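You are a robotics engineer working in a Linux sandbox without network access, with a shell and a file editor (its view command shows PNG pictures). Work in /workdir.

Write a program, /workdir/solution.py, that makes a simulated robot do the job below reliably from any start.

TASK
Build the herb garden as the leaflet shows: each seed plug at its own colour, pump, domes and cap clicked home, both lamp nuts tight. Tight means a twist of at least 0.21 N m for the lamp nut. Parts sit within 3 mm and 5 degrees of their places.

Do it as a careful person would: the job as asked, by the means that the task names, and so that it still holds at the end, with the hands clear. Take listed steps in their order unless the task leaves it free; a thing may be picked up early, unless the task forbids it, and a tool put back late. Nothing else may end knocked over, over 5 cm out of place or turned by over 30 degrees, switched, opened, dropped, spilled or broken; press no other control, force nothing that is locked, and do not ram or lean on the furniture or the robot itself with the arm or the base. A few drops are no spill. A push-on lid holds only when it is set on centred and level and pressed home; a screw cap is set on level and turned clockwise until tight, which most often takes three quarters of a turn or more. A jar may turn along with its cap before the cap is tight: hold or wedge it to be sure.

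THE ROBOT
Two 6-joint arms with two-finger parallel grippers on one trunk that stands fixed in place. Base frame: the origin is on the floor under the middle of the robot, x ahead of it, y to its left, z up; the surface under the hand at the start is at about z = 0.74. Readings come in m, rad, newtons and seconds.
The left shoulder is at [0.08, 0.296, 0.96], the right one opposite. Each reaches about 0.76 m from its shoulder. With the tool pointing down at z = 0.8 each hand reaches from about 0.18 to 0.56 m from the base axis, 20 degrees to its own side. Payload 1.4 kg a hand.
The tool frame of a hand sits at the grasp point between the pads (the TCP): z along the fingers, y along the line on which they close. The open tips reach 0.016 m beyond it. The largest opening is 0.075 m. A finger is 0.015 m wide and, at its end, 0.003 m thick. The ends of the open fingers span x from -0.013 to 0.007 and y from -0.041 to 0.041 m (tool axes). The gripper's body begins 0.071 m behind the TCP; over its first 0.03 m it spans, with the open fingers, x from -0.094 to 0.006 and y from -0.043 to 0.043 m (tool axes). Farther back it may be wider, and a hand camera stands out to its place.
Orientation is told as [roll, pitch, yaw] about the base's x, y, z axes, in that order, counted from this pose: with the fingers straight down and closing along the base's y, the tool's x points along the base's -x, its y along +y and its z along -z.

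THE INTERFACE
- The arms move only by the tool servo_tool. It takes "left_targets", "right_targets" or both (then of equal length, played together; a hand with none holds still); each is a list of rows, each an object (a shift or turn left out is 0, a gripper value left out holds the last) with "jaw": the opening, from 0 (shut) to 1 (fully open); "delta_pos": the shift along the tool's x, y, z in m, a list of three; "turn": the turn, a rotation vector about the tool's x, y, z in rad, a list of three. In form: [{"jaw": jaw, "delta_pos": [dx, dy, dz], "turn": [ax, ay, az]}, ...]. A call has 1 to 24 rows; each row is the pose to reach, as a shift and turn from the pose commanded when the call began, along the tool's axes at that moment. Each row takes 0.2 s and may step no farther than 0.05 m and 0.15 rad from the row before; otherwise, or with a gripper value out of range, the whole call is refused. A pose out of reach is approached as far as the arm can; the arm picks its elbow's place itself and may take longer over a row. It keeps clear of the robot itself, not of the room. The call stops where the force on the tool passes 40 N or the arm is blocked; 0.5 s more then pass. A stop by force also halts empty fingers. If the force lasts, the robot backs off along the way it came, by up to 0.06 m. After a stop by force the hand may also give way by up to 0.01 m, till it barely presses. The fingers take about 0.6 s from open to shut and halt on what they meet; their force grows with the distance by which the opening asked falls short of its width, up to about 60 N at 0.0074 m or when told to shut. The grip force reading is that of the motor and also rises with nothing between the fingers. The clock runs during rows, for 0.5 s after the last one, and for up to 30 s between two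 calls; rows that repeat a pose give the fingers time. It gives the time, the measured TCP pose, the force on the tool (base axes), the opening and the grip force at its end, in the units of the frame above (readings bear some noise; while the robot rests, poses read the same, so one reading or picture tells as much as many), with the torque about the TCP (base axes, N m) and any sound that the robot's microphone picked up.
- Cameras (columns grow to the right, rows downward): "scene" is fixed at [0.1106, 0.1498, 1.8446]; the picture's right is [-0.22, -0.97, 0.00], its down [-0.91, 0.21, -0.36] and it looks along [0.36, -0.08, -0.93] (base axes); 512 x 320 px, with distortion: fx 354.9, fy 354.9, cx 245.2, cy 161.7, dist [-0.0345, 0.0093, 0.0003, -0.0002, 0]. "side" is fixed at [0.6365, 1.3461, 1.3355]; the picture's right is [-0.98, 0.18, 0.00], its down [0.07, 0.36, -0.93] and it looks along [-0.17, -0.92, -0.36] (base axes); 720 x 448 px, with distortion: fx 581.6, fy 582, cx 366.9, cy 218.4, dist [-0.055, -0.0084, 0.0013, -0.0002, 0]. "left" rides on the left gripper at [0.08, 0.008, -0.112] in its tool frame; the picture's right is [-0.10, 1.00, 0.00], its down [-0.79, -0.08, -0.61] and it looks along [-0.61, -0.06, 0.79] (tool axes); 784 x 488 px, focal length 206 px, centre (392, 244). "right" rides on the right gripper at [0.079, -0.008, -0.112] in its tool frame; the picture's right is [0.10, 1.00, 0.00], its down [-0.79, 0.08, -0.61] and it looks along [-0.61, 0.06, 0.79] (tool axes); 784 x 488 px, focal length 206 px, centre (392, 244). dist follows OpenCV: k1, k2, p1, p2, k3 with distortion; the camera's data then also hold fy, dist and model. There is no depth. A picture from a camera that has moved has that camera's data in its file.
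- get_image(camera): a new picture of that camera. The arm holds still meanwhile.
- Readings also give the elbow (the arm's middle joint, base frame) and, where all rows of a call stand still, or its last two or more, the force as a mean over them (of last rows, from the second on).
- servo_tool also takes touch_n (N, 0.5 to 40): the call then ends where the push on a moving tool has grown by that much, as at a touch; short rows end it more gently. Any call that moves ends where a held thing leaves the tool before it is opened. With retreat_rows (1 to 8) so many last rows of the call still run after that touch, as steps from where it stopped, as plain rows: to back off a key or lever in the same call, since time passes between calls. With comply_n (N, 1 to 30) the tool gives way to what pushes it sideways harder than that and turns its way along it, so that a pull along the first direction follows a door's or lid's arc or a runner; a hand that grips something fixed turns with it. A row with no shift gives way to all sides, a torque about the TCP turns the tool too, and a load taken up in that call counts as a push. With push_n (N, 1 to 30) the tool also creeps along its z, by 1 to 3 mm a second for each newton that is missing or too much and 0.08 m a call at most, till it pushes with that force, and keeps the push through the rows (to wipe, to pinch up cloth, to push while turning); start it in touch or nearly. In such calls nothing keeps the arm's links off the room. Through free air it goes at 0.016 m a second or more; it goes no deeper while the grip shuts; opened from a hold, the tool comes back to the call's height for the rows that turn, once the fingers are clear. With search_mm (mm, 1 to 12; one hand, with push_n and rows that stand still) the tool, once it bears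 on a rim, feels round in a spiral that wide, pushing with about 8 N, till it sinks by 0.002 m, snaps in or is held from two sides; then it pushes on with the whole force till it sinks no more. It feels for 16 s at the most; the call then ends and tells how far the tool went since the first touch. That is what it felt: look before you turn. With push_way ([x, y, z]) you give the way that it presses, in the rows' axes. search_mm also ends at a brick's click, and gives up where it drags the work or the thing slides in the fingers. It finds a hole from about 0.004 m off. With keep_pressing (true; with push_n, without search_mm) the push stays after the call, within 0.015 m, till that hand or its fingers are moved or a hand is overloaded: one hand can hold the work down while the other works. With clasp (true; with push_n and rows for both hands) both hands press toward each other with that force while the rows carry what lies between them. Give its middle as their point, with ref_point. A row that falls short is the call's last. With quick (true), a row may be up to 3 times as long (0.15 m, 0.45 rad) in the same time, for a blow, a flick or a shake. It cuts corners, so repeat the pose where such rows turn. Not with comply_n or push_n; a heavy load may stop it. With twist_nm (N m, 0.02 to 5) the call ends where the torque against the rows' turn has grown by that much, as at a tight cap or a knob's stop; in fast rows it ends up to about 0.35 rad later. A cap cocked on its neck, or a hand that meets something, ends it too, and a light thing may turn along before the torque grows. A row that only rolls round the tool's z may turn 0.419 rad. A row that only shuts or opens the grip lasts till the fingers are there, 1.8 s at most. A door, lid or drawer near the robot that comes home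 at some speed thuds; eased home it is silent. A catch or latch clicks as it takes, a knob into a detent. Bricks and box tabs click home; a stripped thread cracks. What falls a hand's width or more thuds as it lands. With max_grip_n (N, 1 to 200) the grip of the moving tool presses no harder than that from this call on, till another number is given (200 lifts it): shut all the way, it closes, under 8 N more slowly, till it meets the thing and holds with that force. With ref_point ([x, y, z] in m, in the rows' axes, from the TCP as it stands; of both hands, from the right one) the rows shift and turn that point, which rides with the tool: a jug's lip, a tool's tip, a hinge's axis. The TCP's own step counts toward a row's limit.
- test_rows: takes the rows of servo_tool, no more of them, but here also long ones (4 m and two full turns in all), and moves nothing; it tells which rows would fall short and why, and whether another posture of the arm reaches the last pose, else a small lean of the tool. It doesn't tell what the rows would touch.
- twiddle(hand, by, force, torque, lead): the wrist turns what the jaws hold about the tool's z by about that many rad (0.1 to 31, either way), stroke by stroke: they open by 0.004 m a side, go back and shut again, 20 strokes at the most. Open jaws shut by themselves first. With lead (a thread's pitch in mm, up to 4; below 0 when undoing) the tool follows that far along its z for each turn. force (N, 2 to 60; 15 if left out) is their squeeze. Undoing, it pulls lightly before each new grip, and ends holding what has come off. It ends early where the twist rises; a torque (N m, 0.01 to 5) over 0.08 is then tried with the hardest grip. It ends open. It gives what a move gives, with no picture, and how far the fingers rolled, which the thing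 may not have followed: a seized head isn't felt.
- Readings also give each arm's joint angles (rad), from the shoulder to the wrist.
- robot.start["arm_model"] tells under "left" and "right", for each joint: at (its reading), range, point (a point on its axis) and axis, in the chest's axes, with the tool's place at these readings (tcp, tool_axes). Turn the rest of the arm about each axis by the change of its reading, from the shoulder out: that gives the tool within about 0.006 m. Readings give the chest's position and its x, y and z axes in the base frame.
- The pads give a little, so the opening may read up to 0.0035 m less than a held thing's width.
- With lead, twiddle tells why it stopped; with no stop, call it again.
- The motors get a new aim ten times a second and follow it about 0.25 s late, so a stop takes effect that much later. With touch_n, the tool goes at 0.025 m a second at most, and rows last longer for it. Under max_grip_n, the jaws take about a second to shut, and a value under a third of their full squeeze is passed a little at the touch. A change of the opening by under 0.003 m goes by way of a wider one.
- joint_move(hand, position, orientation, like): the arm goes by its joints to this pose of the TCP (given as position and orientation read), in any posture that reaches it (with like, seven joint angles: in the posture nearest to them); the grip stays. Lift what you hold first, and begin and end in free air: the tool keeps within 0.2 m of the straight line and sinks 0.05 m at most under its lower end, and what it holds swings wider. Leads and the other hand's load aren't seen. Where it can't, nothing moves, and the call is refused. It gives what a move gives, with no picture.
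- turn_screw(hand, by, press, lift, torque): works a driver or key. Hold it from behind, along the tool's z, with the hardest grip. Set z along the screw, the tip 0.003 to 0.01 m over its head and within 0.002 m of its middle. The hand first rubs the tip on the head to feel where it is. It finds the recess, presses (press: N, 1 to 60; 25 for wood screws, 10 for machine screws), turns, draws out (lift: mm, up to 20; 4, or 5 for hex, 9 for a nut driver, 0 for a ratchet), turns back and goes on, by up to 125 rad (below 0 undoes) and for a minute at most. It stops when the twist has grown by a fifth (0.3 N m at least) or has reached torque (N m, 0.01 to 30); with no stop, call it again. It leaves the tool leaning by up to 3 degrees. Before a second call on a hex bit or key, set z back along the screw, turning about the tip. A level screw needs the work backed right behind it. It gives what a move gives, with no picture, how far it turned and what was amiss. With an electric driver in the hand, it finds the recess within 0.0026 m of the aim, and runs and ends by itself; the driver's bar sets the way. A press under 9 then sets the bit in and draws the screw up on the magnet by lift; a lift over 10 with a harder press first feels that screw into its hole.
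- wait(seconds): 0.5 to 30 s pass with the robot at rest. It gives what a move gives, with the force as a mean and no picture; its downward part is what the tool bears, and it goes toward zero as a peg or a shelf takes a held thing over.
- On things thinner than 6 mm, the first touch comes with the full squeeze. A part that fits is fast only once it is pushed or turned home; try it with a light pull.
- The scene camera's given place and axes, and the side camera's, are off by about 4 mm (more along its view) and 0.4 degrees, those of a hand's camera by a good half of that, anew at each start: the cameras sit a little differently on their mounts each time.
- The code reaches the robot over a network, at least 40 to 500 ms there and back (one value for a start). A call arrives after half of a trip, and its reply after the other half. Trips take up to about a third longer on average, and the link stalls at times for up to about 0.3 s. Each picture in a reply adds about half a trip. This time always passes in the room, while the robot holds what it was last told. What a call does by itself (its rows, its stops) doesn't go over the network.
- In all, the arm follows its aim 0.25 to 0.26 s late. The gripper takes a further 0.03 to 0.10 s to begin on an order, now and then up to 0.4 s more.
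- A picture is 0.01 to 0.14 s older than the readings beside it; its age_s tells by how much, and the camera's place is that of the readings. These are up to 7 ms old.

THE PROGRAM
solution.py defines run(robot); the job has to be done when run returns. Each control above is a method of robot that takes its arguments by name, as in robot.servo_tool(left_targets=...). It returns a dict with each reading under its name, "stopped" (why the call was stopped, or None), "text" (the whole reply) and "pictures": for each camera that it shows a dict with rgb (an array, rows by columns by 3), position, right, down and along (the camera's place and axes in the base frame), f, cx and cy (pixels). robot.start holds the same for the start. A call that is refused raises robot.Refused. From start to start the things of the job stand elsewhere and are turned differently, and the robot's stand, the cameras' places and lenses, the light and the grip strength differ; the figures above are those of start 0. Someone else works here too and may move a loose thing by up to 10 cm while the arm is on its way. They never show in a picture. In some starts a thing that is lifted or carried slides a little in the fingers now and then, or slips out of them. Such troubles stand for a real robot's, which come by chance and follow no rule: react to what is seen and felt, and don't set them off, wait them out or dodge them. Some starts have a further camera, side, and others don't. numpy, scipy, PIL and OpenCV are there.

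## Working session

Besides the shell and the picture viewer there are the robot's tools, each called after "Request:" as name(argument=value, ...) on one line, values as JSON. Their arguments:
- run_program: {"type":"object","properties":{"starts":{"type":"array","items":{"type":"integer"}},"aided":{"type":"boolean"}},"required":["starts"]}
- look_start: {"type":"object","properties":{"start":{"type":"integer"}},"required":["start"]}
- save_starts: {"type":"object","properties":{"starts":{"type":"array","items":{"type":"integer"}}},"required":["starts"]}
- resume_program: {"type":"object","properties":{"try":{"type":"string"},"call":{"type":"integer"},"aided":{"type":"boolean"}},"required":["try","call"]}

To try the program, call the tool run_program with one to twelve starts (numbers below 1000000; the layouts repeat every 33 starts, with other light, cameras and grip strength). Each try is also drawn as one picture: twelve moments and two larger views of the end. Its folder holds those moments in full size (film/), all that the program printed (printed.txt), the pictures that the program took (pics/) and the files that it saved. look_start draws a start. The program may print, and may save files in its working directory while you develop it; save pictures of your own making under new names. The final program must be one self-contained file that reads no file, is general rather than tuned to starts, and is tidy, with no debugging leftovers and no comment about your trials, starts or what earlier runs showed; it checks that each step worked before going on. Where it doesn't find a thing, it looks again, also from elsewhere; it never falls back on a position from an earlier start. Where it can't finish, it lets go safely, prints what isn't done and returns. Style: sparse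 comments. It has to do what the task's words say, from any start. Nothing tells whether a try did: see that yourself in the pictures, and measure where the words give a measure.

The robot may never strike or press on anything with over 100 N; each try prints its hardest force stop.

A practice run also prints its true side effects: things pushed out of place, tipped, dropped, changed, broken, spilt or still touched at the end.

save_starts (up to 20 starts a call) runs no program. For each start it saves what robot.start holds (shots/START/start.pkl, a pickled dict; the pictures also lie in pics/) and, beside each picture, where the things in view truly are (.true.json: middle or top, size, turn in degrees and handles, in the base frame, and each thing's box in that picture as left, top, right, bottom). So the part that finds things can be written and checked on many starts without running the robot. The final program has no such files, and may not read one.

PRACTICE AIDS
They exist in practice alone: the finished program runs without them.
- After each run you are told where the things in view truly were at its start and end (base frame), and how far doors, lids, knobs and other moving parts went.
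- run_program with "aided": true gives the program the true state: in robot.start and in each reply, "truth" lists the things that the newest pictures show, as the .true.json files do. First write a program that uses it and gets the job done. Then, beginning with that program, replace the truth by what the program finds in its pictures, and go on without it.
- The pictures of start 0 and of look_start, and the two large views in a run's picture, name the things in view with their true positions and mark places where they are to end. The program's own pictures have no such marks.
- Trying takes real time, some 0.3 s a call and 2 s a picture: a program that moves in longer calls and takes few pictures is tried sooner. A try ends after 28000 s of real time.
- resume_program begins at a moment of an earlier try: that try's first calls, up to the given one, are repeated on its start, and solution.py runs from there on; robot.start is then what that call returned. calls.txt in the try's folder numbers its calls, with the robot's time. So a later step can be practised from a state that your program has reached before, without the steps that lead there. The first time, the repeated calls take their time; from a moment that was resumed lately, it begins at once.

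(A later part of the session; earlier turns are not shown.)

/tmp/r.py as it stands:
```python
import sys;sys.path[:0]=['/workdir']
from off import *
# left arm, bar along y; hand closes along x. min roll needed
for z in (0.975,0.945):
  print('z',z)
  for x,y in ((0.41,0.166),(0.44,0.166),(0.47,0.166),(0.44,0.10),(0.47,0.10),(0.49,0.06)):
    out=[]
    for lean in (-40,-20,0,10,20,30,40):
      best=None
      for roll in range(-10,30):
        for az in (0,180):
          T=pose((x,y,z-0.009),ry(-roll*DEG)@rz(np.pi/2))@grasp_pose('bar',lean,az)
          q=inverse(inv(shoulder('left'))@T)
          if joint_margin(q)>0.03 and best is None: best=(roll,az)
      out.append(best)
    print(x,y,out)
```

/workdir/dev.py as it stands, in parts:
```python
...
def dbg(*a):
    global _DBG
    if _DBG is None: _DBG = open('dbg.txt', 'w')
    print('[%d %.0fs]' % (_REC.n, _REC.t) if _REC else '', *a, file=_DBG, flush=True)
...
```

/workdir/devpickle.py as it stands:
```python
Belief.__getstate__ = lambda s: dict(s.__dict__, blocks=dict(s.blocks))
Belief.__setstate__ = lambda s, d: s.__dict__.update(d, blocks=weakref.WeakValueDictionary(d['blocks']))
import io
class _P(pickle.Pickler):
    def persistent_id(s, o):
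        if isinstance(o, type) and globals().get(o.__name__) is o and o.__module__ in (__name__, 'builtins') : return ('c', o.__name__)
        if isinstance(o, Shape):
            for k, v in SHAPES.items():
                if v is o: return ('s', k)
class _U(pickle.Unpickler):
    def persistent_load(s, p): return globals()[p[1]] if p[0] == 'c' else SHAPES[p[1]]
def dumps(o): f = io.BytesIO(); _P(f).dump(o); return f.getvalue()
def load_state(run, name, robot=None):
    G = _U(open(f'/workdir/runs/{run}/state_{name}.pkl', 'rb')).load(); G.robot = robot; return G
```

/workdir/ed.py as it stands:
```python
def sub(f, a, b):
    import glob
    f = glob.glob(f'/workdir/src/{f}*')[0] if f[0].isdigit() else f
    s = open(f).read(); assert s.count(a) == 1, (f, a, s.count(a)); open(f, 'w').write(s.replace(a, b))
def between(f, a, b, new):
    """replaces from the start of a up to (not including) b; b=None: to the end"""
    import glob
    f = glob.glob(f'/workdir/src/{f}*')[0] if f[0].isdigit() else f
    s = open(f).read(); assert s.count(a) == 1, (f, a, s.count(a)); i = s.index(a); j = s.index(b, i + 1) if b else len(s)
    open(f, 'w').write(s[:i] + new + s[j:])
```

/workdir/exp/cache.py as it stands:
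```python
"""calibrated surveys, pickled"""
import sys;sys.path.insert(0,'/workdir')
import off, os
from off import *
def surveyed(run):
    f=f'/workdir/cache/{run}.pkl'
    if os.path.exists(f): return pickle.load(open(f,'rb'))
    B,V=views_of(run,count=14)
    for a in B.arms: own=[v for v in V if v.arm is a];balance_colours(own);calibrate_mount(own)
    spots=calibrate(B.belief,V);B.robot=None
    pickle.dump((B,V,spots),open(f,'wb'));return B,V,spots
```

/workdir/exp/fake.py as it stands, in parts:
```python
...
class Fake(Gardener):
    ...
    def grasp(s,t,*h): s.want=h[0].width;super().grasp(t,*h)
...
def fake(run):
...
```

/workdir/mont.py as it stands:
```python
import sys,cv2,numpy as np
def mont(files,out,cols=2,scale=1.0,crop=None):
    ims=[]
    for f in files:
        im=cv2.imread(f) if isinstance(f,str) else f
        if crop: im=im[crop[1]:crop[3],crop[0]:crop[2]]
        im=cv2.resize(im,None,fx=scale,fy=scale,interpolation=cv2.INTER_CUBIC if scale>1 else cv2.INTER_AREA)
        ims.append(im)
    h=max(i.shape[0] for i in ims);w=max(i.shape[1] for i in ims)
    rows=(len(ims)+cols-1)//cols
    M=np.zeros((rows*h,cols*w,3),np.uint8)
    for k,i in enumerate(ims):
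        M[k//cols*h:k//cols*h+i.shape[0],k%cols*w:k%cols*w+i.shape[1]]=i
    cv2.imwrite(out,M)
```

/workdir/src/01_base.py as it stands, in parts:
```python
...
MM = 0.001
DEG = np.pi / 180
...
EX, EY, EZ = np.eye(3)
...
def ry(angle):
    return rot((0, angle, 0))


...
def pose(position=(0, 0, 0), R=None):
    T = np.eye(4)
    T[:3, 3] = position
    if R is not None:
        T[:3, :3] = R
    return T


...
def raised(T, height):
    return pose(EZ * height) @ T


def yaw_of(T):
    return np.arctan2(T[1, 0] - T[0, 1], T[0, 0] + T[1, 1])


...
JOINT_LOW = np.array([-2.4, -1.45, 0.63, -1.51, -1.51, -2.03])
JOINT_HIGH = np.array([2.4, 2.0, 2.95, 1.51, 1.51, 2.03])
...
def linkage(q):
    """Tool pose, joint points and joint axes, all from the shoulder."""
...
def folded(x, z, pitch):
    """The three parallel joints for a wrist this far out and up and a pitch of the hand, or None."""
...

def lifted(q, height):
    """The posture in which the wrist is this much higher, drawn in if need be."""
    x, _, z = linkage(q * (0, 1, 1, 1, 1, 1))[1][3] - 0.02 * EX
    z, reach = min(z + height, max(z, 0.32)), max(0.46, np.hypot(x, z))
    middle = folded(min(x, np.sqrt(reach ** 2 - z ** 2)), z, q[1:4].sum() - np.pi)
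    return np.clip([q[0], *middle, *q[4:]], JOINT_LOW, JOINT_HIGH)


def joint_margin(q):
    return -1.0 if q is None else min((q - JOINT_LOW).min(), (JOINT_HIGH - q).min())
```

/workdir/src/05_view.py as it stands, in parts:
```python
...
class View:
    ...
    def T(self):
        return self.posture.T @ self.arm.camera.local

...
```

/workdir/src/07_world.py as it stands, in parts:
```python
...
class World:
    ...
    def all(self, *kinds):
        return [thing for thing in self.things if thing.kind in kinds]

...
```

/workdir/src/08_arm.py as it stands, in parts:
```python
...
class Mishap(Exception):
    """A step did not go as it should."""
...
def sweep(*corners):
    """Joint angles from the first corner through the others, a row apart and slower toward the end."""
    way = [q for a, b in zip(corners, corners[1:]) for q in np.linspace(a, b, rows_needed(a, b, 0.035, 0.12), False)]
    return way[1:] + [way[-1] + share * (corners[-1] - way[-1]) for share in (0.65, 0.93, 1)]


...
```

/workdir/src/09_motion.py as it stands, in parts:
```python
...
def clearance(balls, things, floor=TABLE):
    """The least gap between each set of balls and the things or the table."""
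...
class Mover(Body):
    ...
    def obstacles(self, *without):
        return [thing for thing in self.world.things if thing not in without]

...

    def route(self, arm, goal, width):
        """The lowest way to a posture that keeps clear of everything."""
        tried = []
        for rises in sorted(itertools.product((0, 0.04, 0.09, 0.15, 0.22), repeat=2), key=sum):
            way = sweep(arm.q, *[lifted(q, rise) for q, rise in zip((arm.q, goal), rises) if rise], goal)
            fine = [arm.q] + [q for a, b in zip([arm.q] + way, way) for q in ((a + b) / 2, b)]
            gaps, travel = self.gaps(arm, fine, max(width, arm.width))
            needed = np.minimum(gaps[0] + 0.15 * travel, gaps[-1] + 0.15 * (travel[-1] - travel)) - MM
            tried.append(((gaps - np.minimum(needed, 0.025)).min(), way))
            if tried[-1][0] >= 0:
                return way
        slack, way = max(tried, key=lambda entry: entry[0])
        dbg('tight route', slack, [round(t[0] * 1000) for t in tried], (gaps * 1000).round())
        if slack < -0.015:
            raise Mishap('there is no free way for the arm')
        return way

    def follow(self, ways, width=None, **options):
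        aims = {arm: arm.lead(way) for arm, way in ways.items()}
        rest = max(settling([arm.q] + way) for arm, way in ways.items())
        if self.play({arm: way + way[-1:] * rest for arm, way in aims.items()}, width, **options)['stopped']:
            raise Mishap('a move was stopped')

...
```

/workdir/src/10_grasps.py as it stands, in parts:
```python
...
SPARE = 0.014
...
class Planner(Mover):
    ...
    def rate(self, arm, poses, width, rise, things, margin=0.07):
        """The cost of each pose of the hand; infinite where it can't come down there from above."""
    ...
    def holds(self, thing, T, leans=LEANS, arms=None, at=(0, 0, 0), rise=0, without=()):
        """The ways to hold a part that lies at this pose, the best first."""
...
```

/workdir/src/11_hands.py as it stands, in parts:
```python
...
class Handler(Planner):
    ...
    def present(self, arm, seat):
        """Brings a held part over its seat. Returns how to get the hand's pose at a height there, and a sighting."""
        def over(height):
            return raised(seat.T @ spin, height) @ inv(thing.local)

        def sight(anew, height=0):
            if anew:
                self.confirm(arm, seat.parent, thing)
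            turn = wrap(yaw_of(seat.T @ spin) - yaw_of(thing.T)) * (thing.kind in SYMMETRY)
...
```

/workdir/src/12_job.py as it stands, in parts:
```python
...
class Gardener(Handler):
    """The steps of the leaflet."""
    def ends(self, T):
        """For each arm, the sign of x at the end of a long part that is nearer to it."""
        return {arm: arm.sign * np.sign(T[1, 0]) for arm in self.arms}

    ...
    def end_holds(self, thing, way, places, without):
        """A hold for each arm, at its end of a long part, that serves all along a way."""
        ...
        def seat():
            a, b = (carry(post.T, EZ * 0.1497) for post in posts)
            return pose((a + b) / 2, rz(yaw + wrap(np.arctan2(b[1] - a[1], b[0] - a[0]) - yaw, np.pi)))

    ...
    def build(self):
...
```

```bash
cd /workdir && cat src/12_job.py; cat dev.py; cat exp/fake.py exp/r.py; cat ed.py build.py
```

```text
# ---------------------------------------------------------------- the job

def between(A, B, share):
    return A @ small(difference(A, B) * share)


class Gardener(Handler):
    """The steps of the leaflet."""

    def ends(self, T):
        """For each arm, the sign of x at the end of a long part that is nearer to it."""
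        return {arm: arm.sign * np.sign(T[1, 0]) for arm in self.arms}

    def workplace(self, tank):
        """The pose, straight ahead of which the way is free, in which both sockets are best reached."""
        fixed, options = self.obstacles(tank, *self.world.all(*SMALL)), []
        ahead = np.sign(tank.T[1, 0]) * 90
        for x, y, turn in itertools.product(np.arange(0.41, 0.56, 0.01), np.arange(-0.12, 0.17, 0.01), range(-9, 10, 3)):
            T = pose((x, y, TABLE), rz((ahead + turn) * DEG))
            far = max(norm((carry(T, EX * end * POST_X * MM) - shoulder(arm.side)[:3, 3])[:2])
                      for arm, end in self.ends(T).items())
            options.append((far + 0.001 * abs(turn), T))
        bar = self.world.all('bar')
        for _, T in sorted(options, key=lambda option: option[0]):
            balls = np.array([shape_balls(between(tank.T, T, share), tank.shape) for share in (0.35, 0.7, 1)])
            if clearance(balls[-1], bar, 0) > 0.029 and clearance(balls, fixed, 0).min() > 0.008:
                return T
        raise Mishap('there is no room to draw the tank nearer')

    def end_holds(self, thing, way, places, without):
        """A hold for each arm, at its end of a long part, that serves all along a way."""
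        chosen, things = [], self.obstacles(thing, *without)
        for arm, end in self.ends(thing.T).items():
            holds = [hold for x, y in places
                     for hold in self.holds(thing, thing.T, range(-30, 51, 10), [arm], (end * x, y, 0), 0, without)]
            costs = [self.rate(arm, [T @ hold.G for T in way], hold.width + SPARE, 0, things).max()
                     + 0.2 * self.rate(arm, [thing.T @ hold.G], hold.width + SPARE, 0, [thing])[0] for hold in holds]
            if min(costs, default=np.inf) == np.inf:
                raise Mishap(f'the {thing.kind} is out of reach')
            chosen.append(holds[np.argmin(costs)])
        dbg('end holds', [hold.lean for hold in chosen])
        return chosen

    def draw_tank(self):
        """Clears the way and draws the tank near enough to work on it with upright hands."""
        tank = self.world.all('tank')[0]
        goal = self.workplace(tank)
        way = [between(tank.T, goal, share) for share in np.linspace(0, 1, 16)]
        holds = self.end_holds(tank, way + [raised(goal, 0.04)], [(0.1655, y) for y in (-0.02, 0, 0.02)],
                               self.world.all(*SMALL))
        dbg('tank goal', goal[:3, 3], yaw_of(goal) / DEG, [h.lean for h in holds])
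        balls = np.vstack([shape_balls(T, tank.shape) for T in way]
                          + [arm_balls(h.arm, h.arm.reach(T @ h.G), h.width + SPARE) for T in way for h in holds])
        for thing in sorted(self.world.all(*SMALL), key=lambda thing: -thing.shape.high[2]):
            if clearance(balls, [thing], 0) < 0.008:
                hold, T = self.plan(thing, [], [Posed(T, tank.shape) for T in way])
                self.pick(thing, hold)
                self.deliver(self.set_down, hold.arm, T)
        dbg_save(self, 'cleared')
        self.grasp(tank, *holds)
        grips = {arm: inv(tank.T) @ arm.T for arm in self.arms}
        self.follow({arm: [arm.solve(T @ G) for T in way] for arm, G in grips.items()})
        beyond = dict.fromkeys(grips, 0)
        for _ in range(3):
            misses = {arm: (carry(goal @ G, PAD) - carry(arm.T, PAD)) * (1, 1, 0) for arm, G in grips.items()}
            dbg('  dragged', *[miss / MM for miss in misses.values()])
            if max(map(norm, misses.values())) < 7 * MM:
                break
            beyond = {arm: np.clip(beyond[arm] + 0.8 * misses[arm], -0.04, 0.04) for arm in grips}
            self.follow({arm: list(np.linspace(arm.aim, arm.solve(pose(beyond[arm]) @ goal @ G), 5)[1:])
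                         for arm, G in grips.items()})
        self.jaws(self.arms, holds[0].width + SPARE)
        tank.local = goal
        tank.forget(doubt((8, 5, 0.2), (0.05, 0.05, 2)))
        self.rise(self.arms, 0.04)
        for arm in self.arms:
            self.confirm(arm, tank)
        dbg('tank', difference(goal, tank.T) / doubt(1, 1))

    def mount_bar(self, posts):
        """Lays the bar over both studs, with a hand at each of its holes."""
        def seat():
            a, b = (carry(post.T, EZ * 0.1497) for post in posts)
            return pose((a + b) / 2, rz(yaw + wrap(np.arctan2(b[1] - a[1], b[0] - a[0]) - yaw, np.pi)))

        def poses(T):
            return {arm: T @ inv(local) for arm, local in locals_.items()}

        def sight(anew=True):
            aims = {}
            for arm, end in self.ends(bar.T).items():
                post = max(posts, key=lambda post: arm.sign * post.T[1, 3])
                bar.parent, bar.local = arm, locals_[arm]
                if anew:
                    bar.forget(0)
                    bar.loosen(doubt((1.5, 0.4, 1.5), (1, 1.5, 1)), arm.T)
                    self.confirm(arm, post, bar)
                    locals_[arm] = bar.local
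                aims[arm] = Aim(carry(bar.T, EX * end * POST_X * MM), carry(post.T, EZ * post.shape.high[2]), 0)
            along = bar.T[:3, 0]
            excess = np.array([(mark - point) @ along for point, mark, _ in aims.values()])
            dbg('  excess', excess / MM)
            return {arm: aim._replace(mark=aim.mark - along * extra)
                    for (arm, aim), extra in zip(aims.items(), excess - excess.mean())}

        bar = self.world.all('bar')[0]
        yaw = yaw_of(bar.T)
        above = raised(seat(), 0.04)
        before = raised(between(bar.T, above, 0.3), 0.7 * (above - bar.T)[2, 3])
        way = [between(A, B, share) for A, B in ((bar.T, before), (before, above)) for share in np.linspace(0.1, 1, 10)]
        holds = self.end_holds(bar, way, [(x, 0) for x in (0.155, 0.17)], [])
        self.grasp(bar, *holds)
        locals_ = {hold.arm: inv(hold.G) for hold in holds}
        self.left.held = self.right.held = bar
        for part in (way[:10], way[10:]):
            self.follow({arm: [arm.solve(poses(T)[arm]) for T in part] for arm in self.arms})
            sight()
        self.approach(poses(raised(seat(), 0.03)), 5 * MM, 3 * MM)
        self.enter(sight, Gate(25, 1))
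        self.glide(poses(raised(seat(), -MM)), 0.004)
        sight()
        self.left.held = self.right.held = None
        bar.attach(posts[0].parent)
        bar.loosen(doubt(1, (1, 0.3, 0.3)))
        self.jaws(self.arms, holds[0].width + SPARE)
        self.rise(self.arms, 0.035)
        for arm in self.arms:
            self.confirm(arm, bar)
        dbg('bar', difference(seat(), bar.T) / doubt(1, 1))

    def screw(self, arm, seat):
        def orbit(T, angle):
            axis = pose(carry(T, nut.local[:3, 3]))
            return axis @ pose(R=rz(angle)) @ inv(axis) @ T

        def arc(T, step):
            poses = [orbit(T, step * k) for k in range(1, 30)]
            free = self.rate(arm, poses, 0.0304 + SPARE, 0, self.obstacles(nut, *self.world.all('bar', 'post'))) < 8
            return [arm.solve(T) for T in poses[:np.argmin(np.r_[free, False])]]

        nut = arm.held
        over, sight = self.present(arm, seat)
        gate = seat.gates[0]
        self.approach({arm: over(gate.height * MM + CLEAR)}, 9 * MM, 4 * MM, 0.006)
        aims = self.line_up(functools.partial(sight, height=gate.height * MM), gate.play * MM)
        dbg_save(self, 'overstud' + arm.side)
        dbg('sunk', self.dip(aims, 6 * MM) / MM)
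        self.unsettle(arm)
        sight(True)
        dbg('on stud', (nut.T - seat.T)[:3, 3] / MM)
        grip = 10
        for stroke in range(14):
            way = arc(raised(arm.T, -MM), -0.1)
            for k in range(0, len(way), 8):
                self.follow({arm: way[k:k + 8]})
                dbg('  turned', k, (arm.aim - arm.q) * 1000, (nut.T - seat.T)[:3, 3] / MM)
            if abs(arm.aim - arm.q)[5] > 0.024:
                grip *= 1.4
            if grip > 60:
                break
            T = arm.T
            self.jaws([arm], 0.0304 + SPARE)
            self.follow({arm: arc(T, 0.13)})
            self.jaws([arm], 0, max_grip_n=grip)
            nut.loosen(doubt(1.5, 1))
            self.look(arm, self.world.all('bar')[0], nut)
            dbg('stroke', stroke, len(way), grip, arm.width / MM, (nut.T - seat.T)[:3, 3] / MM)
        self.release(arm)

    def still_holds(self, arm):
        return arm.held and arm.width > min(GRIPS[arm.held.kind].widths.values()) * MM - 5 * MM

    def deliver(self, put, arm, place):
        """Puts a held part somewhere, and tries again as long as it stays in the hand."""
        for tries_left in (2, 1, 0):
            try:
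                return put(arm, place)
            except Mishap as mishap:
                dbg('MISHAP in hand', mishap)
                self.play({arm: [arm.q]})
                if not (tries_left and self.still_holds(arm)):
                    raise
                self.rise([arm], max(0.02, self.sunken(arm.held) + 0.012))
                arm.held.loosen(doubt((3, 0.3, 3), (1, 6, 1)), arm.T)
                self.confirm(arm, arm.held)

    def fit(self, kind, seat):
        """Fetches a part, regripping it on the way if need be, and fits it."""
        loose = [thing for thing in self.world.all(kind) if thing not in self.done.values()]
        if not loose:
            raise Mishap(f'no {kind} is to be found')
        thing = min(loose, key=lambda thing: norm(thing.middle - seat.T[:3, 3]))
        for _ in range(5):
            puts = self.holds(thing, seat.T, seat.leans, rise=seat.overhead)
            if not puts:
                raise Mishap(f'the place of the {kind} cannot be reached')
            hold, T = self.plan(thing, puts)
            self.pick(thing, hold)
            if T is None:
                self.deliver(self.screw if kind == 'nut' else self.insert, hold.arm, seat)
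                thing.attach(seat.parent)
                return thing
            self.deliver(self.set_down, hold.arm, T)
        raise Mishap(f'no grip on the {kind} serves to fit it')

    def let_go(self):
        """Sets down what the hands still hold and lifts them clear."""
        self.play({arm: [arm.q] for arm in self.arms})
        for arm in self.arms:
            thing = arm.held
            for place in itertools.islice(self.spots(thing, [arm], []), 6) if thing else ():
                with contextlib.suppress(Mishap):
                    if self.still_holds(arm):
                        self.set_down(arm, pose(place) @ resting(thing.kind, levelled(thing.kind, thing.T)[:3, :3]))
            if arm.held:
                self.world.lose(arm.held)
                arm.held = None
                self.jaws([arm], arm.width + SPARE)
        self.rise(self.arms, 0.03)

    def step(self, name, kind, action, *arguments):
        """Does a step of the job, clearing up and looking round again after each mishap."""
        for tries_left in (4, 3, 2, 1, 0):
            try:
                if name not in self.done:
                    if self.world.changed or self.world.missing(kind):
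                        self.resurvey(kind)
                    self.done[name] = action(*arguments)
                    dbg_save(self, name)
                return self.done[name]
            except Mishap as mishap:
                dbg('MISHAP', name, mishap)
                self.let_go()
                if not tries_left:
                    raise

    def build(self):
        def fit(name, kind, *seat):
            return self.step(name, kind, self.fit, kind, Seat(*seat))

        if not self.world:
            self.done = {}
            self.survey()
            dbg_save(self, 'survey')
        self.step('tank', 'tank', self.draw_tank)
        tank, clicking = self.world.all('tank')[0], (16, 24, 32)
        if MODE != 'A':
            if MODE != 'B':
                fit('pump', 'pump', tank, (0, 0, 7.5), [Gate(62, 6), Gate(5.5, 0.6)], 20, clicking)
            deck = fit('deck', 'deck', tank, (0, 0, 62), [Gate(7.5, 0.8, 6)], 30, [4])
            herbs = {herb: HERBS[herb] for herb in (list(HERBS)[1::2] if MODE == 'B' else HERBS)}
            baskets = {herb: fit(f'{herb} basket', 'basket', deck, (x, 0, -31.3), [Gate(35.8, 1.4)], 60)
                       for herb, (_, x) in herbs.items()}
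            for herb, basket in baskets.items():
                fit(f'{herb} plug', herb, basket, (0, 0, 3), [Gate(46, 2.2), Gate(27, 1.3)], 70)
            for herb, basket in baskets.items():
                fit(f'{herb} dome', 'dome', basket, (0, 0, 38.8), [Gate(24, 2.5), Gate(10, 0.8)], 20, clicking)
            fit('cap', 'cap', deck, (0, 0, 8), [Gate(14.8, 0.8)], 20, clicking)
        if MODE != 'B':
            posts = [fit(f'post {k}', 'post', tank, (x, 0, 40), [Gate(29.4, 0.5)], 57, [6])
                     for k, x in enumerate((-POST_X, POST_X), 1)]
            self.step('lamp bar', 'bar', self.mount_bar, posts)
            for k, post in enumerate(posts, 1):
                fit(f'nut {k}', 'nut', post, (0, 0, 165.4), [Gate(9, 0.7)], 40)


MODE = ''


def run(robot):
    Gardener(robot).build()


# ---- development harness
import pickle, time, sys, traceback
np.set_printoptions(precision=3, suppress=True, linewidth=170)
class Recorder:
    def __init__(s, robot):
        s._r = robot; s.start = robot.start; s.Refused = robot.Refused; s._f = open('log.pkl', 'wb'); s.n = 0; s.t = 0
        s._put('start', {}, robot.start)
    def _put(s, name, kw, r):
        r = dict(r); r['pictures'] = {k: {a: b for a, b in v.items() if a != 'rgb'} for k, v in (r.get('pictures') or {}).items()}
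        s.t = r.get('time_s', s.t)
        pickle.dump((name, kw, r), s._f); s._f.flush()
    def __getattr__(s, name):
        f = getattr(s._r, name)
        def call(**kw):
            r = f(**kw); s.n += 1; s._put(name, kw, r); return r
        return call
_REC = None
_DBG = None
def dbg(*a):
    global _DBG
    if _DBG is None: _DBG = open('dbg.txt', 'w')
    print('[%d %.0fs]' % (_REC.n, _REC.t) if _REC else '', *a, file=_DBG, flush=True)
def dbg2(*a): pass
def dbg_reply(r):
    extra = [l for l in r['text'].splitlines() if not l.startswith(('time_s', 'left_', 'right_', 'chest', 'left joints', 'right joints'))]
    if extra: dbg('    >>', ' | '.join(extra)[:300])
def dbg_trim(arm, step): pass
def dbg_view(G, view, things, matches, marks):
    dbg('    look', view.arm.side[0], *['%s %.2f/%d/%d' % (t.kind.upper() if t in things else t.kind[:4], m.support, m.amount, m.surprise) for t, m in zip(marks + list(things), matches)])
    pickle.dump((_REC.n, view.arm.side, view.T, view.posture.T, view.width, view.arm.balance, [(t.kind, t.T, t in things) for t in G.world.things]), _VIEWS); _VIEWS.flush()
def dbg_tour(G, views): dbg('TOUR missing', [k for k in KINDS if G.world.missing(k)])
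def dbg_save(G, name):
    robot, G.robot = G.robot, None
    open(f'state_{name}.pkl', 'wb').write(dumps(G)); G.robot = robot; dbg('SAVED', name)
_run = globals().get('run')
def run(robot):
    global _REC, _VIEWS
    _VIEWS = open('views.pkl', 'wb')
    _REC = Recorder(robot)
    try: (globals().get('main') or _run)(_REC)
    except Exception: dbg(traceback.format_exc()); print(traceback.format_exc()[-150:])
    dbg('cpu', time.process_time())
"""dry run of the plans with a perfect robot and no pictures"""
import sys;sys.path[:0]=['/workdir','/workdir/exp']
import off
from off import *
from cache import surveyed
class Fake(Gardener):
    t=0
    def play(s,ways,width=None,**o):
        s.t+=0.9+0.2*max(map(len,ways.values()))
        for a,w in ways.items():
            a.q=a.aim=w[-1];a.posture=Posture(a.model,a.q,np.zeros(6),a.posture)
            if width is not None: a.width=width or s.want
        return dict(stopped=None,text='click')
    def grasp(s,t,*h): s.want=h[0].width;super().grasp(t,*h)
    def look(s,arm,*things): s.t+=0.5;return [Match(t.T,1,100) for t in things]
    def survey(s): pass
    def let_go(s): raise
Arm.lead=lambda s,w:list(w);Arm.friction=lambda s,q,w:w*1e-9;Arm.pushing=lambda s,q,f,p:q
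def fake(run):
    f=f'/workdir/cache/w{run}.pkl'
    if os.path.exists(f'/workdir/runs/{run}/state_survey.pkl'): G=load_state(run,'survey')
    else:
        if not os.path.exists(f):
            G,V,spots=surveyed(run);G.world=World(G.belief,V);G.world.survey(V,spots);open(f,'wb').write(dumps(G))
        G=off._U(open(f,'rb')).load()
    G.__class__=Fake;G.done={};G.world.changed=False;G.sounds=''
    for a in G.arms: a.drag=np.array([a.FRICTION]*2)
    return G
if __name__=='__main__':
  v='-v' in sys.argv
  for run in [a for a in sys.argv[1:] if a!='-v']:
    log=[];off.dbg=lambda *a:(log.append(a),v and print(*a));G=fake(run);t0=time.process_time()
    try: G.build()
    except Mishap as e:
        import traceback;print('MISHAP',e,[f'{f.name}:{f.lineno}' for f in traceback.extract_tb(e.__traceback__)][1:])
    print(run,'sim %.0f cpu %.0f'%(G.t,time.process_time()-t0),*[l[1][:2] for l in log if l[0]=='tank goal'],' '.join({'pick':lambda:f'{l[1]}:{l[2][0]}{l[4]}','set down':lambda:'v','end holds':lambda:str(l[1]),'tight route':lambda:'T%.0f'%(l[1]*1000)}.get(l[0])() for l in log if l[0] in('end holds','pick','set down','tight route')))

def main(robot):
    G = load_state('019_start4', 'pump1', robot)
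    for a in G.arms: a.command = a.aim
    G.build()
def sub(f, a, b):
    import glob
    f = glob.glob(f'/workdir/src/{f}*')[0] if f[0].isdigit() else f
    s = open(f).read(); assert s.count(a) == 1, (f, a, s.count(a)); open(f, 'w').write(s.replace(a, b))
def between(f, a, b, new):
    """replaces from the start of a up to (not including) b; b=None: to the end"""
    import glob
    f = glob.glob(f'/workdir/src/{f}*')[0] if f[0].isdigit() else f
    s = open(f).read(); assert s.count(a) == 1, (f, a, s.count(a)); i = s.index(a); j = s.index(b, i + 1) if b else len(s)
    open(f, 'w').write(s[:i] + new + s[j:])
"""build.py [experiment.py | final]: concatenates src into solution.py"""
import glob, sys, re
def source(): return '\n\n'.join(open(f).read() for f in sorted(glob.glob('/workdir/src/[0-9]*.py')))
if __name__ == '__main__':
    s = source(); a = sys.argv[1:]
    if a == ['final']: s = ''.join(l for l in s.splitlines(True) if not re.match(r'\s*dbg\w*\(', l))
    else: s += open('/workdir/dev.py').read() + open('/workdir/devpickle.py').read() + ''.join(open(f).read() for f in a)
    compile(s, 'solution.py', 'exec'); open('/workdir/solution.py', 'w').write(s); print(s.count('\n'), 'lines')
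```

```bash
cd /workdir && cat > p_.py <<'EOF'
from ed import *
between('01','def lifted','def joint_margin','''def lifted(q, height, inward=0):
    """The posture in which the wrist is this much higher and nearer, and drawn in further if need be."""
    x, _, z = linkage(q * (0, 1, 1, 1, 1, 1))[1][3] - 0.02 * EX
    z, reach = min(z + height, max(z, 0.32)), max(0.46, np.hypot(x, z))
    middle = folded(min(max(x - inward, min(x, 0.15)), np.sqrt(reach ** 2 - z ** 2)), z, q[1:4].sum() - np.pi)
    return np.clip([q[0], *middle, *q[4:]], JOINT_LOW, JOINT_HIGH)


''')
between('09','    def route','    def follow','''    def route(self, arm, goal, width):
        """The lowest way to a posture that keeps clear of everything."""
        def escapes(q):
            for inward, rise in itertools.product((0, 0.05, 0.1), (0, 0.04, 0.09, 0.15, 0.22)):
                yield rise + 8 * inward, [q] + [lifted(q, 0.01, inward)] * (inward > 0) + [lifted(q, rise, inward)] * (rise > 0)

        tried = []
        for (_, out), (_, back) in sorted(itertools.product(escapes(arm.q), escapes(goal)), key=lambda p: p[0][0] + p[1][0]):
            way = sweep(*out, *back[::-1])
            fine = [arm.q] + [q for a, b in zip([arm.q] + way, way) for q in ((a + b) / 2, b)]
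            gaps, travel = self.gaps(arm, fine, max(width, arm.width))
            needed = np.minimum(gaps[0] + 0.15 * travel, gaps[-1] + 0.15 * (travel[-1] - travel)) - MM
            tried.append(((gaps - np.minimum(needed, 0.025)).min(), way))
            slack, way = max(tried, key=lambda entry: entry[0])
            if slack >= -0.004 * (len(tried) // 25):
                dbg_route(slack, len(tried))
                return way
            if len(tried) == 99:
                break
        raise Mishap('there is no free way for the arm')

''')
sub('dev.py','def dbg_trim','def dbg_route(slack, n):\n    if slack < 0 or n > 25: dbg("tight route", slack, n)\ndef dbg_trim')
EOF
python p_.py; grep -n "dbg" off.py | head; time python exp/fake.py 013_start1 013_start3 013_start8 013_start0
```

```text
6:def dbg(*a): print(*a)
85:def dbg2(*a): pass
87:dbg_tour = dbg_reply = dbg_trim = dbg_view = dbg_save = dbg2Traceback (most recent call last):
  File "/workdir/exp/fake.py", line 33, in <module>
    try: G.build()
         ~~~~~~~^^
  File "/workdir/src/12_job.py", line 245, in build
    self.step('tank', 'tank', self.draw_tank)
    ~~~~~~~~~^^^^^^^^^^^^^^^^^^^^^^^^^^^^^^^^
  File "/workdir/src/12_job.py", line 228, in step
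    self.done[name] = action(*arguments)
                      ~~~~~~^^^^^^^^^^^^
  File "/workdir/src/12_job.py", line 57, in draw_tank
    self.pick(thing, hold)
    ~~~~~~~~~^^^^^^^^^^^^^
  File "/workdir/src/11_hands.py", line 84, in pick
    self.grasp(thing, hold)
    ~~~~~~~~~~^^^^^^^^^^^^^
  File "/workdir/exp/fake.py", line 14, in grasp
    def grasp(s,t,*h): s.want=h[0].width;super().grasp(t,*h)
                                         ~~~~~~~~~~~~~^^^^^^
  File "/workdir/src/11_hands.py", line 61, in grasp
    self.go({arm: arm.solve(T) for arm, T in goals(rise).items()}, width + SPARE)
    ~~~~~~~^^^^^^^^^^^^^^^^^^^^^^^^^^^^^^^^^^^^^^^^^^^^^^^^^^^^^^^^^^^^^^^^^^^^^^
  File "/workdir/src/09_motion.py", line 125, in go
    self.withdraw([arm for arm in self.arms if arm not in goals])
    ~~~~~~~~~~~~~^^^^^^^^^^^^^^^^^^^^^^^^^^^^^^^^^^^^^^^^^^^^^^^^
  File "/workdir/src/09_motion.py", line 118, in withdraw
    ways = {arm: self.route(arm, arm.mirrored(HOME), 0) for arm in arms
                 ~~~~~~~~~~^^^^^^^^^^^^^^^^^^^^^^^^^^^^
  File "/workdir/src/09_motion.py", line 105, in route
    dbg_route(slack, len(tried))
    ^^^^^^^^^
NameError: name 'dbg_route' is not defined. Did you mean: 'dbg_tour'?

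real	0m0.930s
user	0m0.776s
sys	0m0.082s
```

```bash
cd /workdir && cat >> off.py <<'EOF'
def dbg_route(slack, n):
    if slack < 0 or n > 25: dbg("tight route", slack, n)
EOF
time python exp/fake.py 013_start1 013_start3 013_start8 013_start0; cat off.py | head -100; cat see.py
```

```text
013_start1 sim 1374 cpu 19 [ 0.42 -0.  ] [20, 30] basil:r10 v thyme:r270 v pump:l10 v cap:l10 v nut:r10 v nut:r10 v T1 T0 pump:l10 deck:l10 basket:l30 basket:l20 basket:l40 basket:l10 basil:r10 thyme:r280 v thyme:r70 dill:r20 chive:r30 dome:r10 dome:r10 dome:r20 dome:r40 v dome:l10 cap:l10 T-1 post:r30 T-1 post:r50 T-1 [10, 10] T-3 nut:r10 T-6 T-8 nut:r10 v T-2 nut:l10 T-1 T-3
013_start3 sim 1399 cpu 20 [ 0.42 -0.  ] [20, 10] thyme:r10 v T-0 basil:r10 v pump:l10 v cap:l10 v nut:r10 v nut:r10 T-1 v pump:l10 deck:l10 basket:l10 basket:l20 basket:l50 basket:l30 basil:l10 thyme:r20 dill:r120 v T-2 dill:r70 T-5 T-7 chive:r10 dome:r10 v T-0 dome:l10 dome:r20 dome:r10 dome:r40 v dome:r10 cap:l10 T-0 post:r50 T-1 post:r20 [20, 10] T-1 nut:r10 v T-4 nut:l10 T-1 T-2 nut:r10
013_start8 sim 1183 cpu 13 [ 0.41 -0.  ] [10, 10] basil:r10 v pump:l10 v cap:r10 v nut:l10 v pump:l10 deck:l10 basket:l10 basket:l10 basket:l20 basket:l30 basil:l10 thyme:r20 dill:r10 chive:r260 v chive:r-45 dome:r10 v dome:l10 dome:r20 dome:r10 dome:r30 v T-4 dome:r10 cap:r10 T-1 post:r50 T-1 post:r10 [10, 10] nut:l20 T-0 T-4 nut:l40
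MISHAP the bar is out of reach ['build:262', 'step:233', 'step:228', 'mount_bar:111', 'end_holds:39']
013_start0 sim 790 cpu 12 [0.44 0.06] [10, 20] basil:r10 v pump:l10 v cap:l10 v nut:r10 v nut:r10 v T1 T1 pump:l10 deck:l10 basket:l50 basket:l30 basket:l10 basket:l20 basil:l10 thyme:r30 dill:r130 v T-1 dill:r70 chive:r10 dome:r10 v dome:l10 dome:r10 v dome:l10 dome:r10 dome:r40 v dome:r10 cap:l10 post:r20 T-0 v post:l10 post:r40
"""offline helpers: loads src, replays logs"""
import glob, pickle, sys, time
for _f in sorted(glob.glob('/workdir/src/[0-9]*.py')): exec(compile(open(_f).read(), _f, 'exec'))
np.set_printoptions(precision=4, suppress=True, linewidth=170)
from mont import mont
def dbg(*a): print(*a)
def readlog(run):
    f = open(f'/workdir/runs/{run}/log.pkl', 'rb'); L = []
    while True:
        try: L.append(pickle.load(f))
        except EOFError: return L
class Replay:
    class Refused(Exception): pass
    def __init__(s, run):
        s.L = readlog(run); s.start = s.L[0][2]; s.n = 0; s.run = run
        k = [i for i, e in enumerate(s.L) if e[0] == 'get_image']
        fs = sorted(glob.glob(f'/workdir/runs/{run}/pics/*.png'), key=lambda f: int(f.split('/')[-1].split('_')[0]))
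        s.files = dict(zip(k, fs[-len(k):]))
    def __getattr__(s, name):
        def call(**kw):
            s.n += 1; nm, k, r = s.L[s.n]; assert nm == name, (s.n, nm, name)
            for v in r['pictures'].values(): v['rgb'] = cv2.imread(s.files[s.n])[..., ::-1]
            return r
        return call
def views_of(run, cls=None, count=999):
    """body and the views of a run, following the logged commands"""
    R = Replay(run); B = (cls or Body)(R); V = []
    while R.n + 1 < len(R.L) and len(V) < count:
        name, kw, r = R.L[R.n + 1]
        if name == 'get_image':
            if kw['camera'] in SIDES: V.append(B.picture(getattr(B, kw['camera']))); V[-1].others = {a: (a.posture, a.width) for a in B.arms}; V[-1].n = R.n
            else: R.n += 1
            continue
        R.n += 1
        for a in B.arms:
            rows = kw.get(a.side + '_targets')
            if r['stopped']: a.aim = a.angles(r)
            elif rows: a.aim = inverse(forward(a.aim) @ small(np.r_[rows[-1]['delta_pos'], rows[-1]['turn']]))
            a.read(r)
    return B, V
def ortho(v, F, w, h, s=0.0002, grid=0.01, gamma=0.6):
    """picture on the xy plane of pose F (x right, y down)"""
    a, b = np.meshgrid(np.arange(-w / 2, w / 2, s), np.arange(-h / 2, h / 2, s))
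    im = cv2.remap(v.rgb[..., ::-1], v.pixels(carry(inv(v.T) @ F, np.dstack([a, b, 0 * a]))).astype(np.float32), None, cv2.INTER_CUBIC)
    im = (255 * (im / 255.) ** gamma).astype(np.uint8)
    for x in np.arange(-30, 31) * grid:
        for y in np.arange(-30, 31) * grid: cv2.circle(im, (int((x + w / 2) / s), int((y + h / 2) / s)), 3 if x == y == 0 else 1, (0, 0, 255), -1)
    return im
def overlay(v, items, scale=3, crop=None, fingers=False, gamma=0.75, pad=12):
    """items: list of Posed; draws the visible edge samples; crop: index of the item to crop round"""
    scene = list(items) + v.robot(); pts = []
    for k, p in enumerate(scene[:len(items) + 2 * fingers]):
        o = Outline(v, p.T, p.shape, scene[:k] + scene[k + 1:])
        if len(o.samples):
            st, pl = o.peaks(p.T, 3); pts += list(zip(o.project(p.T)[1], (st * np.exp(-(pl / 1.2) ** 2 / 2)).max(1), o.weight))
    x0, y0, x1, y1 = 0, 0, 784, 488
    if isinstance(crop, int):
        p = items[crop]; uv = v.pixels(carry(inv(v.T) @ p.T, np.vstack([s.body.corners for s in p.shape.solids])))
        c = (uv.min(0) + uv.max(0)) / 2; r = min(np.ptp(uv, axis=0).max() / 2 + pad, 300); x0, y0, x1, y1 = *(c - r), *(c + r); scale = scale / (2 * r) if scale > 50 else scale
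    elif crop: x0, y0, x1, y1 = crop
    M = np.array([[-scale, 0, x1 * scale], [0, -scale, y1 * scale]], float)
    im = cv2.warpAffine(v.rgb[..., ::-1], M, (int((x1 - x0) * scale), int((y1 - y0) * scale)), flags=cv2.INTER_CUBIC); im = (255 * (im / 255.) ** gamma).astype(np.uint8)
    for uv, s, w in pts:
        cv2.circle(im, tuple((16 * (M @ [*uv, 1])).astype(int).tolist()), 20 if w > 0.5 else 12, (0, 255, 0) if s > 0.4 else (0, 0, 255), -1, cv2.LINE_AA, 4)
    return im
def old_views(runs):
    D = [pickle.load(open(f'/workdir/runs/{r}/log.pkl', 'rb')) for r in runs]
    class F:
        start = D[0]['start']
        def get_image(s, camera): return s.start
    B = Body(F()); V = []
    for d in D:
        for e in d['log']:
            if e['k'] == 'pic' and e['cam'] == e['side']:
                a = getattr(B, e['side']); a.aim = e['cu']; u = e['u']; s = a.sign; n = a.side
                a.read({n + '_joint angles': [-s * u[0], u[1], 0, u[2], u[3], s * u[4] + np.pi / 2, s * u[5]], n + '_position': e['p'], n + '_width': e['w'], n + '_contact_force': 0, n + '_wrist_torque': 0})
                V.append(View(a, e['pic']))
    return B, V
def true_things(layout):
    from tr import truth
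    out = []
    for t in sorted(truth(layout % 33), key=lambda t: -t['size'][0]):
        w = t['name'].split(); out.append((w[0] if w[-1] == 'plug' else w[-1], pose((*t['centre'][:2], t['foot_top_z'][0]), rz(t['yaw'] * DEG)), t))
    return out
def dbg2(*a): pass
exec(open('/workdir/devpickle.py').read())
dbg_tour = dbg_reply = dbg_trim = dbg_view = dbg_save = dbg2
def dbg_route(slack, n):
    if slack < 0 or n > 25: dbg("tight route", slack, n)
"""see.py RUN CALL[:kind[:radius_px]] ... [-n no overlay]: the pictures of these calls with the believed edges"""
from off import *
def load_views(run):
    f = open(f'/workdir/runs/{run}/views.pkl', 'rb'); D = {}
    while True:
        try: e = pickle.load(f); D[e[0]] = e
        except EOFError: return D
class V_(View):
    T = None
    def __init__(s, R, e):
        n, side, s.T, P, s.width, bal, s.things = e; N = namedtuple('N', 'T balance'); s.posture = s.arm = N(P, bal)
        s.rgb = np.ascontiguousarray(cv2.imread(R.files[n])[..., ::-1]); p = R.L[n][2]['pictures'][side]; s.focal = p['f']; s.middle = np.array([p['cx'], p['cy']]) - 0.5
        s.lens = np.array([[s.focal, 0, s.middle[0]], [0, s.focal, s.middle[1]], [0, 0, 1]])
if __name__ == '__main__':
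    run = glob.glob(f'/workdir/runs/{sys.argv[1]}')[0].split('/')[-1]; R = Replay(run); D = load_views(run); ims = []
    for a in sys.argv[2:]:
        if a == '-n': continue
        a = a.split(':'); v = V_(R, D[min(D, key=lambda n: abs(n - int(a[0])))])
        items = [Posed(T, SHAPES[k]) for k, T, _ in v.things if v.shows(T, SHAPES[k])] * ('-n' not in sys.argv)
        if len(a) == 1: ims.append(overlay(v, items, 1)); continue
        k, T, _ = max((t for t in v.things if t[0] == a[1]), key=lambda t: t[2] - norm(t[1][:3, 3] - v.posture.T[:3, 3])); r = int(a[2]) if len(a) > 2 else 60
        c = v.pixels(carry(inv(v.T) @ T, np.array(eval(a[3])) * MM if len(a) > 3 else SHAPES[k].centre)); ims.append(overlay(v, items, 200 / r, (*(c - r), *(c + r))))
    mont(ims, '/workdir/v/a.png', min(len(ims), 2 if ims[0].shape[1] > 500 else 3 if len(ims) != 4 else 4))
real	1m3.724s
user	1m3.291s
sys	0m0.108s
```

```bash
cd /workdir && cat > q_.py <<'EOF'
import sys;sys.path[:0]=['/workdir','/workdir/exp']
import off
from fake import *
off.dbg=lambda *a:0
off.MODE='A'
G=fake('013_start0')
def eh(s,thing,way,places,without):
    if thing.kind=='bar':
        print(thing.T[:3,3],yaw_of(thing.T)/DEG,[p.T[:3,3] for p in s.world.all('post')])
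        things=s.obstacles(thing)
        for arm,end in s.ends(thing.T).items():
            for h in [h for x,y in places for h in s.holds(thing,thing.T,range(-30,51,10),[arm],(end*x,y,0),0,without)]:
                print(arm.side,h.lean,h.azimuth,h.G[0,3].round(3),s.rate(arm,[T@h.G for T in way],h.width+SPARE,0,things).round(0),''.join('x.'[arm.reach(T@h.G) is not None] for T in way))
    return Gardener.end_holds(s,thing,way,places,without)
Fake.end_holds=eh
G.build()
EOF
python q_.py 2>&1 | head -30
```

```text
[0.3171 0.0636 0.7399] 86.35839164384006 [array([ 0.4226, -0.1051,  0.78  ]), array([0.4574, 0.2251, 0.78  ])]
left -10 180 0.153 [ 1.  1.  1.  1.  1.  1.  1.  1.  1. inf inf inf inf inf inf inf inf inf inf inf] .........xxxxxxxxxxx
left 10 180 0.156 [ 2.  2.  2.  2.  2.  2.  2.  2.  2.  2.  2.  2.  2.  2.  2. inf inf inf inf inf] ...............xxxxx
left 0 180 0.154 [ 2.  2.  2.  2.  2.  2.  2.  2.  2.  2.  2.  2.  3. inf inf inf inf inf inf inf] .............xxxxxxx
left -10 0 0.157 [ 2.  2.  2.  2.  2.  2.  2.  2.  2.  2.  2.  2.  2.  2.  3.  3.  3. inf inf inf] .................xxx
left -20 180 0.151 [ 2.  2.  2.  2.  2.  2.  2.  2.  3. inf inf inf inf inf inf inf inf inf inf inf] .........xxxxxxxxxxx
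left 10 0 0.154 [ 2.  2.  2.  2.  2.  2.  2.  2.  3.  3. inf inf inf inf inf inf inf inf inf inf] ..........xxxxxxxxxx
left 0 0 0.156 [ 3.  3.  3.  3.  3.  3.  3.  2.  2.  3.  3.  3.  3.  3.  3. inf inf inf inf inf] ...............xxxxx
left 20 180 0.158 [ 3.  3.  3.  3.  3.  3.  3.  3.  3.  3.  3.  3.  3.  3.  4. inf inf inf inf inf] ...............xxxxx
left -20 0 0.159 [ 3.  3.  3.  3.  3.  3.  3.  3.  3.  3.  3.  3.  3.  3.  3.  3.  3. inf inf inf] .................xxx
left -30 0 0.16 [ 4.  4.  4.  4.  4.  4.  4.  4.  4.  4.  4.  4.  4.  4.  4.  4.  4. inf inf inf] .................xxx
left 30 180 0.16 [ 4.  4.  4.  4.  4.  4.  4.  4.  4.  4.  4.  5.  5.  5.  5. inf inf inf inf inf] ...............xxxxx
left 20 0 0.152 [ 4.  4.  4.  4.  4.  4.  4.  4.  4. inf inf inf inf inf inf inf inf inf inf inf] .........xxxxxxxxxxx
left 40 180 0.161 [ 5.  5.  5.  5.  5.  5.  5.  5.  5.  6.  6.  6.  6. inf inf inf inf inf inf inf] .............xxxxxxx
left -10 180 0.168 [ 1.  1.  1.  1.  1.  1.  1.  1.  1.  2.  2. inf inf inf inf inf inf inf inf inf] ...........xxxxxxxxx
left 10 180 0.171 [ 2.  2.  2.  2.  2.  2.  2.  2.  2.  2.  2.  2.  2.  2.  3. inf inf inf inf inf] ...............xxxxx
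left 0 180 0.17 [ 2.  2.  2.  2.  2.  2.  2.  2.  2.  2.  2.  3.  3.  3. inf inf inf inf inf inf] ..............xxxxxx
left -10 0 0.172 [ 2.  2.  2.  2.  2.  2.  2.  2.  2.  2.  2.  2.  2.  2.  2.  3. inf inf inf inf] ................xxxx
left 10 0 0.169 [ 2.  2.  2.  2.  2.  2.  2.  2.  2.  3.  3. inf inf inf inf inf inf inf inf inf] ...........xxxxxxxxx
left 0 0 0.17 [ 2.  2.  2.  2.  2.  2.  2.  2.  2.  3.  3.  3.  3.  3.  3. inf inf inf inf inf] ...............xxxxx
left -20 0 0.174 [ 3.  3.  3.  3.  3.  3.  3.  3.  3.  3.  3.  3.  3.  3.  3.  3. inf inf inf inf] ................xxxx
left 20 180 0.173 [ 3.  3.  3.  3.  3.  3.  3.  3.  3.  3.  3.  3.  4.  4.  4. inf inf inf inf inf] ...............xxxxx
left -30 0 0.175 [ 3.  3.  3.  3.  3.  3.  3.  3.  3.  4.  4.  4.  4.  4.  4. inf inf inf inf inf] ...............xxxxx
left 20 0 0.167 [ 4.  4.  4.  4.  4.  4.  4.  4.  4. inf inf inf inf inf inf inf inf inf inf inf] .........xxxxxxxxxxx
left 30 180 0.175 [ 4.  4.  4.  4.  4.  4.  4.  4.  4.  5.  5.  5.  5. inf inf inf inf inf inf inf] .............xxxxxxx
left 40 180 0.176 [ 5.  5.  5.  5.  5.  5.  5.  5.  6.  6. inf inf inf inf inf inf inf inf inf inf] ..........xxxxxxxxxx
left 30 0 0.165 [ 6.  6.  6.  5.  5.  5.  5.  5. inf inf inf inf inf inf inf inf inf inf inf inf] ........xxxxxxxxxxxx
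right -10 0 -0.153 [ 2.  0.  0.  0.  0.  0.  0.  1. inf inf inf inf inf inf inf inf inf inf inf inf] ........xxxxxxxxxxxx
right 20 0 -0.158 [2. 2. 2. 2. 2. 2. 2. 2. 2. 2. 2. 2. 2. 2. 2. 2. 2. 2. 2. 2.] ....................
right -20 0 -0.151 [inf  1.  1.  1.  1.  1.  2. inf inf inf inf inf inf inf inf inf inf inf inf inf] .......xxxxxxxxxxxxx
```

```bash
cd /workdir && cat > p_.py <<'EOF'
from ed import *
between('12','    def end_holds','    def draw_tank','''    def end_holds(self, thing, way, places, without):
        """A hold for each arm, at its end of a long part, that serves all along a way, or None."""
        chosen, things = [], self.obstacles(thing, *without)
        for arm, end in self.ends(thing.T).items():
            holds = [hold for x, y in places
                     for hold in self.holds(thing, thing.T, range(-30, 51, 10), [arm], (end * x, y, 0), 0, without)]
            costs = [self.rate(arm, [T @ hold.G for T in way], hold.width + SPARE, 0, things, 0.04).max()
                     + 0.2 * self.rate(arm, [thing.T @ hold.G], hold.width + SPARE, 0, [thing])[0] for hold in holds]
            if min(costs, default=np.inf) == np.inf:
                return None
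            chosen.append(holds[np.argmin(costs)])
        dbg('end holds', [hold.lean for hold in chosen])
        return chosen

''')
sub('12',"""        dbg('tank goal'""","""        if not holds:
            raise Mishap('the tank is out of reach')
        dbg('tank goal'""")
between('12',"        above = raised(seat(), 0.04)","        self.grasp(bar","""        for tilt in np.array([0, 3, 6, 9, 13]) * DEG:
            before = raised(between(bar.T, over(0.04), 0.3), 0.7 * (over(0.04) - bar.T)[2, 3])
            way = [between(A, B, share) for A, B in ((bar.T, before), (before, over(0.04)))
                   for share in np.linspace(0.1, 1, 10)]
            holds = self.end_holds(bar, way, [(x, 0) for x in (0.155, 0.17)], [])
            if holds:
                break
        else:
            raise Mishap('the bar cannot be lifted over the posts')
        dbg('tilt', tilt / DEG)
""")
sub('12',"""        def poses(T):
""","""        def over(height):
            T = raised(seat(), height)
            return pose(T[:3, 3], ry(-tilt * height / 0.04) @ T[:3, :3])

        def poses(T):
""")
sub('12',"poses(raised(seat(), 0.03))","poses(over(0.032))")
sub('12',"poses(raised(seat(), -MM))","poses(over(-MM))")
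sub('12',"if clearance(balls, [thing], 0) < 0.008:","if clearance(balls, [thing], 0) < (0.029 if thing.kind == 'nut' else 0.008):")
EOF
python p_.py; cat > exp/ab.py <<'EOF'

def main(robot):
    global MODE
    n = int(os.getcwd().rsplit('start', 1)[1].split('_')[0])
    MODE = {1: 'A', 2: 'B'}.get(n // 33, '')
    dbg('MODE', MODE)
    Gardener(robot).build()
EOF
time python exp/fake.py 013_start0 012_start4 012_start10 013_start21; python build.py exp/ab.py
```

```text
013_start0 sim 1425 cpu 15 [0.44 0.06] [10, 20] basil:r10 v pump:l10 v cap:l10 v nut:r10 v nut:r10 v T1 T1 pump:l10 deck:l10 basket:l50 basket:l30 basket:l10 basket:l20 basil:l10 thyme:r30 dill:r130 v T-1 dill:r70 chive:r10 dome:r10 v dome:l10 dome:r10 v dome:l10 dome:r10 dome:r40 v dome:r10 cap:l10 post:r20 T-0 v post:l10 post:r40 [10, 10] T-1 nut:r10 v T-6 nut:l10 T1 nut:r10
012_start4 sim 1279 cpu 11 [ 0.41 -0.06] [20, 10] pump:l10 v cap:l10 v nut:l10 v nut:r10 v pump:l10 deck:l10 T-7 basket:l10 basket:l10 basket:l50 basket:l40 basil:r20 thyme:r10 dill:r40 chive:r10 dome:r20 dome:r10 T-0 dome:r50 v dome:r10 T-3 dome:r10 cap:l10 T-1 post:r40 T-2 post:r30 [10, 10] T-1 T-2 nut:l10 nut:r10
012_start10 sim 1364 cpu 11 [ 0.48 -0.  ] [10, 10] basil:r10 v pump:l20 v cap:l10 v nut:r10 v T-1 nut:r10 v pump:l20 deck:l20 basket:l10 basket:l57 basket:l30 basket:l40 basil:l10 thyme:r30 dill:r57 chive:r10 dome:r30 v dome:l10 dome:r10 T-3 v dome:l10 dome:r10 T-3 dome:r10 cap:l20 post:r10 v post:l20 post:r10 [-10, -10] T-3 nut:r10 v T-3 nut:l20 T-3 nut:r20
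013_start21 sim 1306 cpu 12 [ 0.44 -0.  ] [20, 10] pump:l10 v cap:l10 v nut:r10 v nut:l10 v pump:l10 deck:l10 T-4 basket:l30 basket:l10 basket:l20 basket:l30 basil:r30 thyme:r30 dill:r90 v dill:r70 chive:r10 dome:r10 v dome:l10 dome:r20 dome:r20 dome:r10 T-2 T-0 cap:l10 post:r57 T-0 post:r10 [20, 10] T-1 nut:l10 nut:r10
2199 lines
real	0m50.552s
user	0m50.455s
sys	0m0.080s
```

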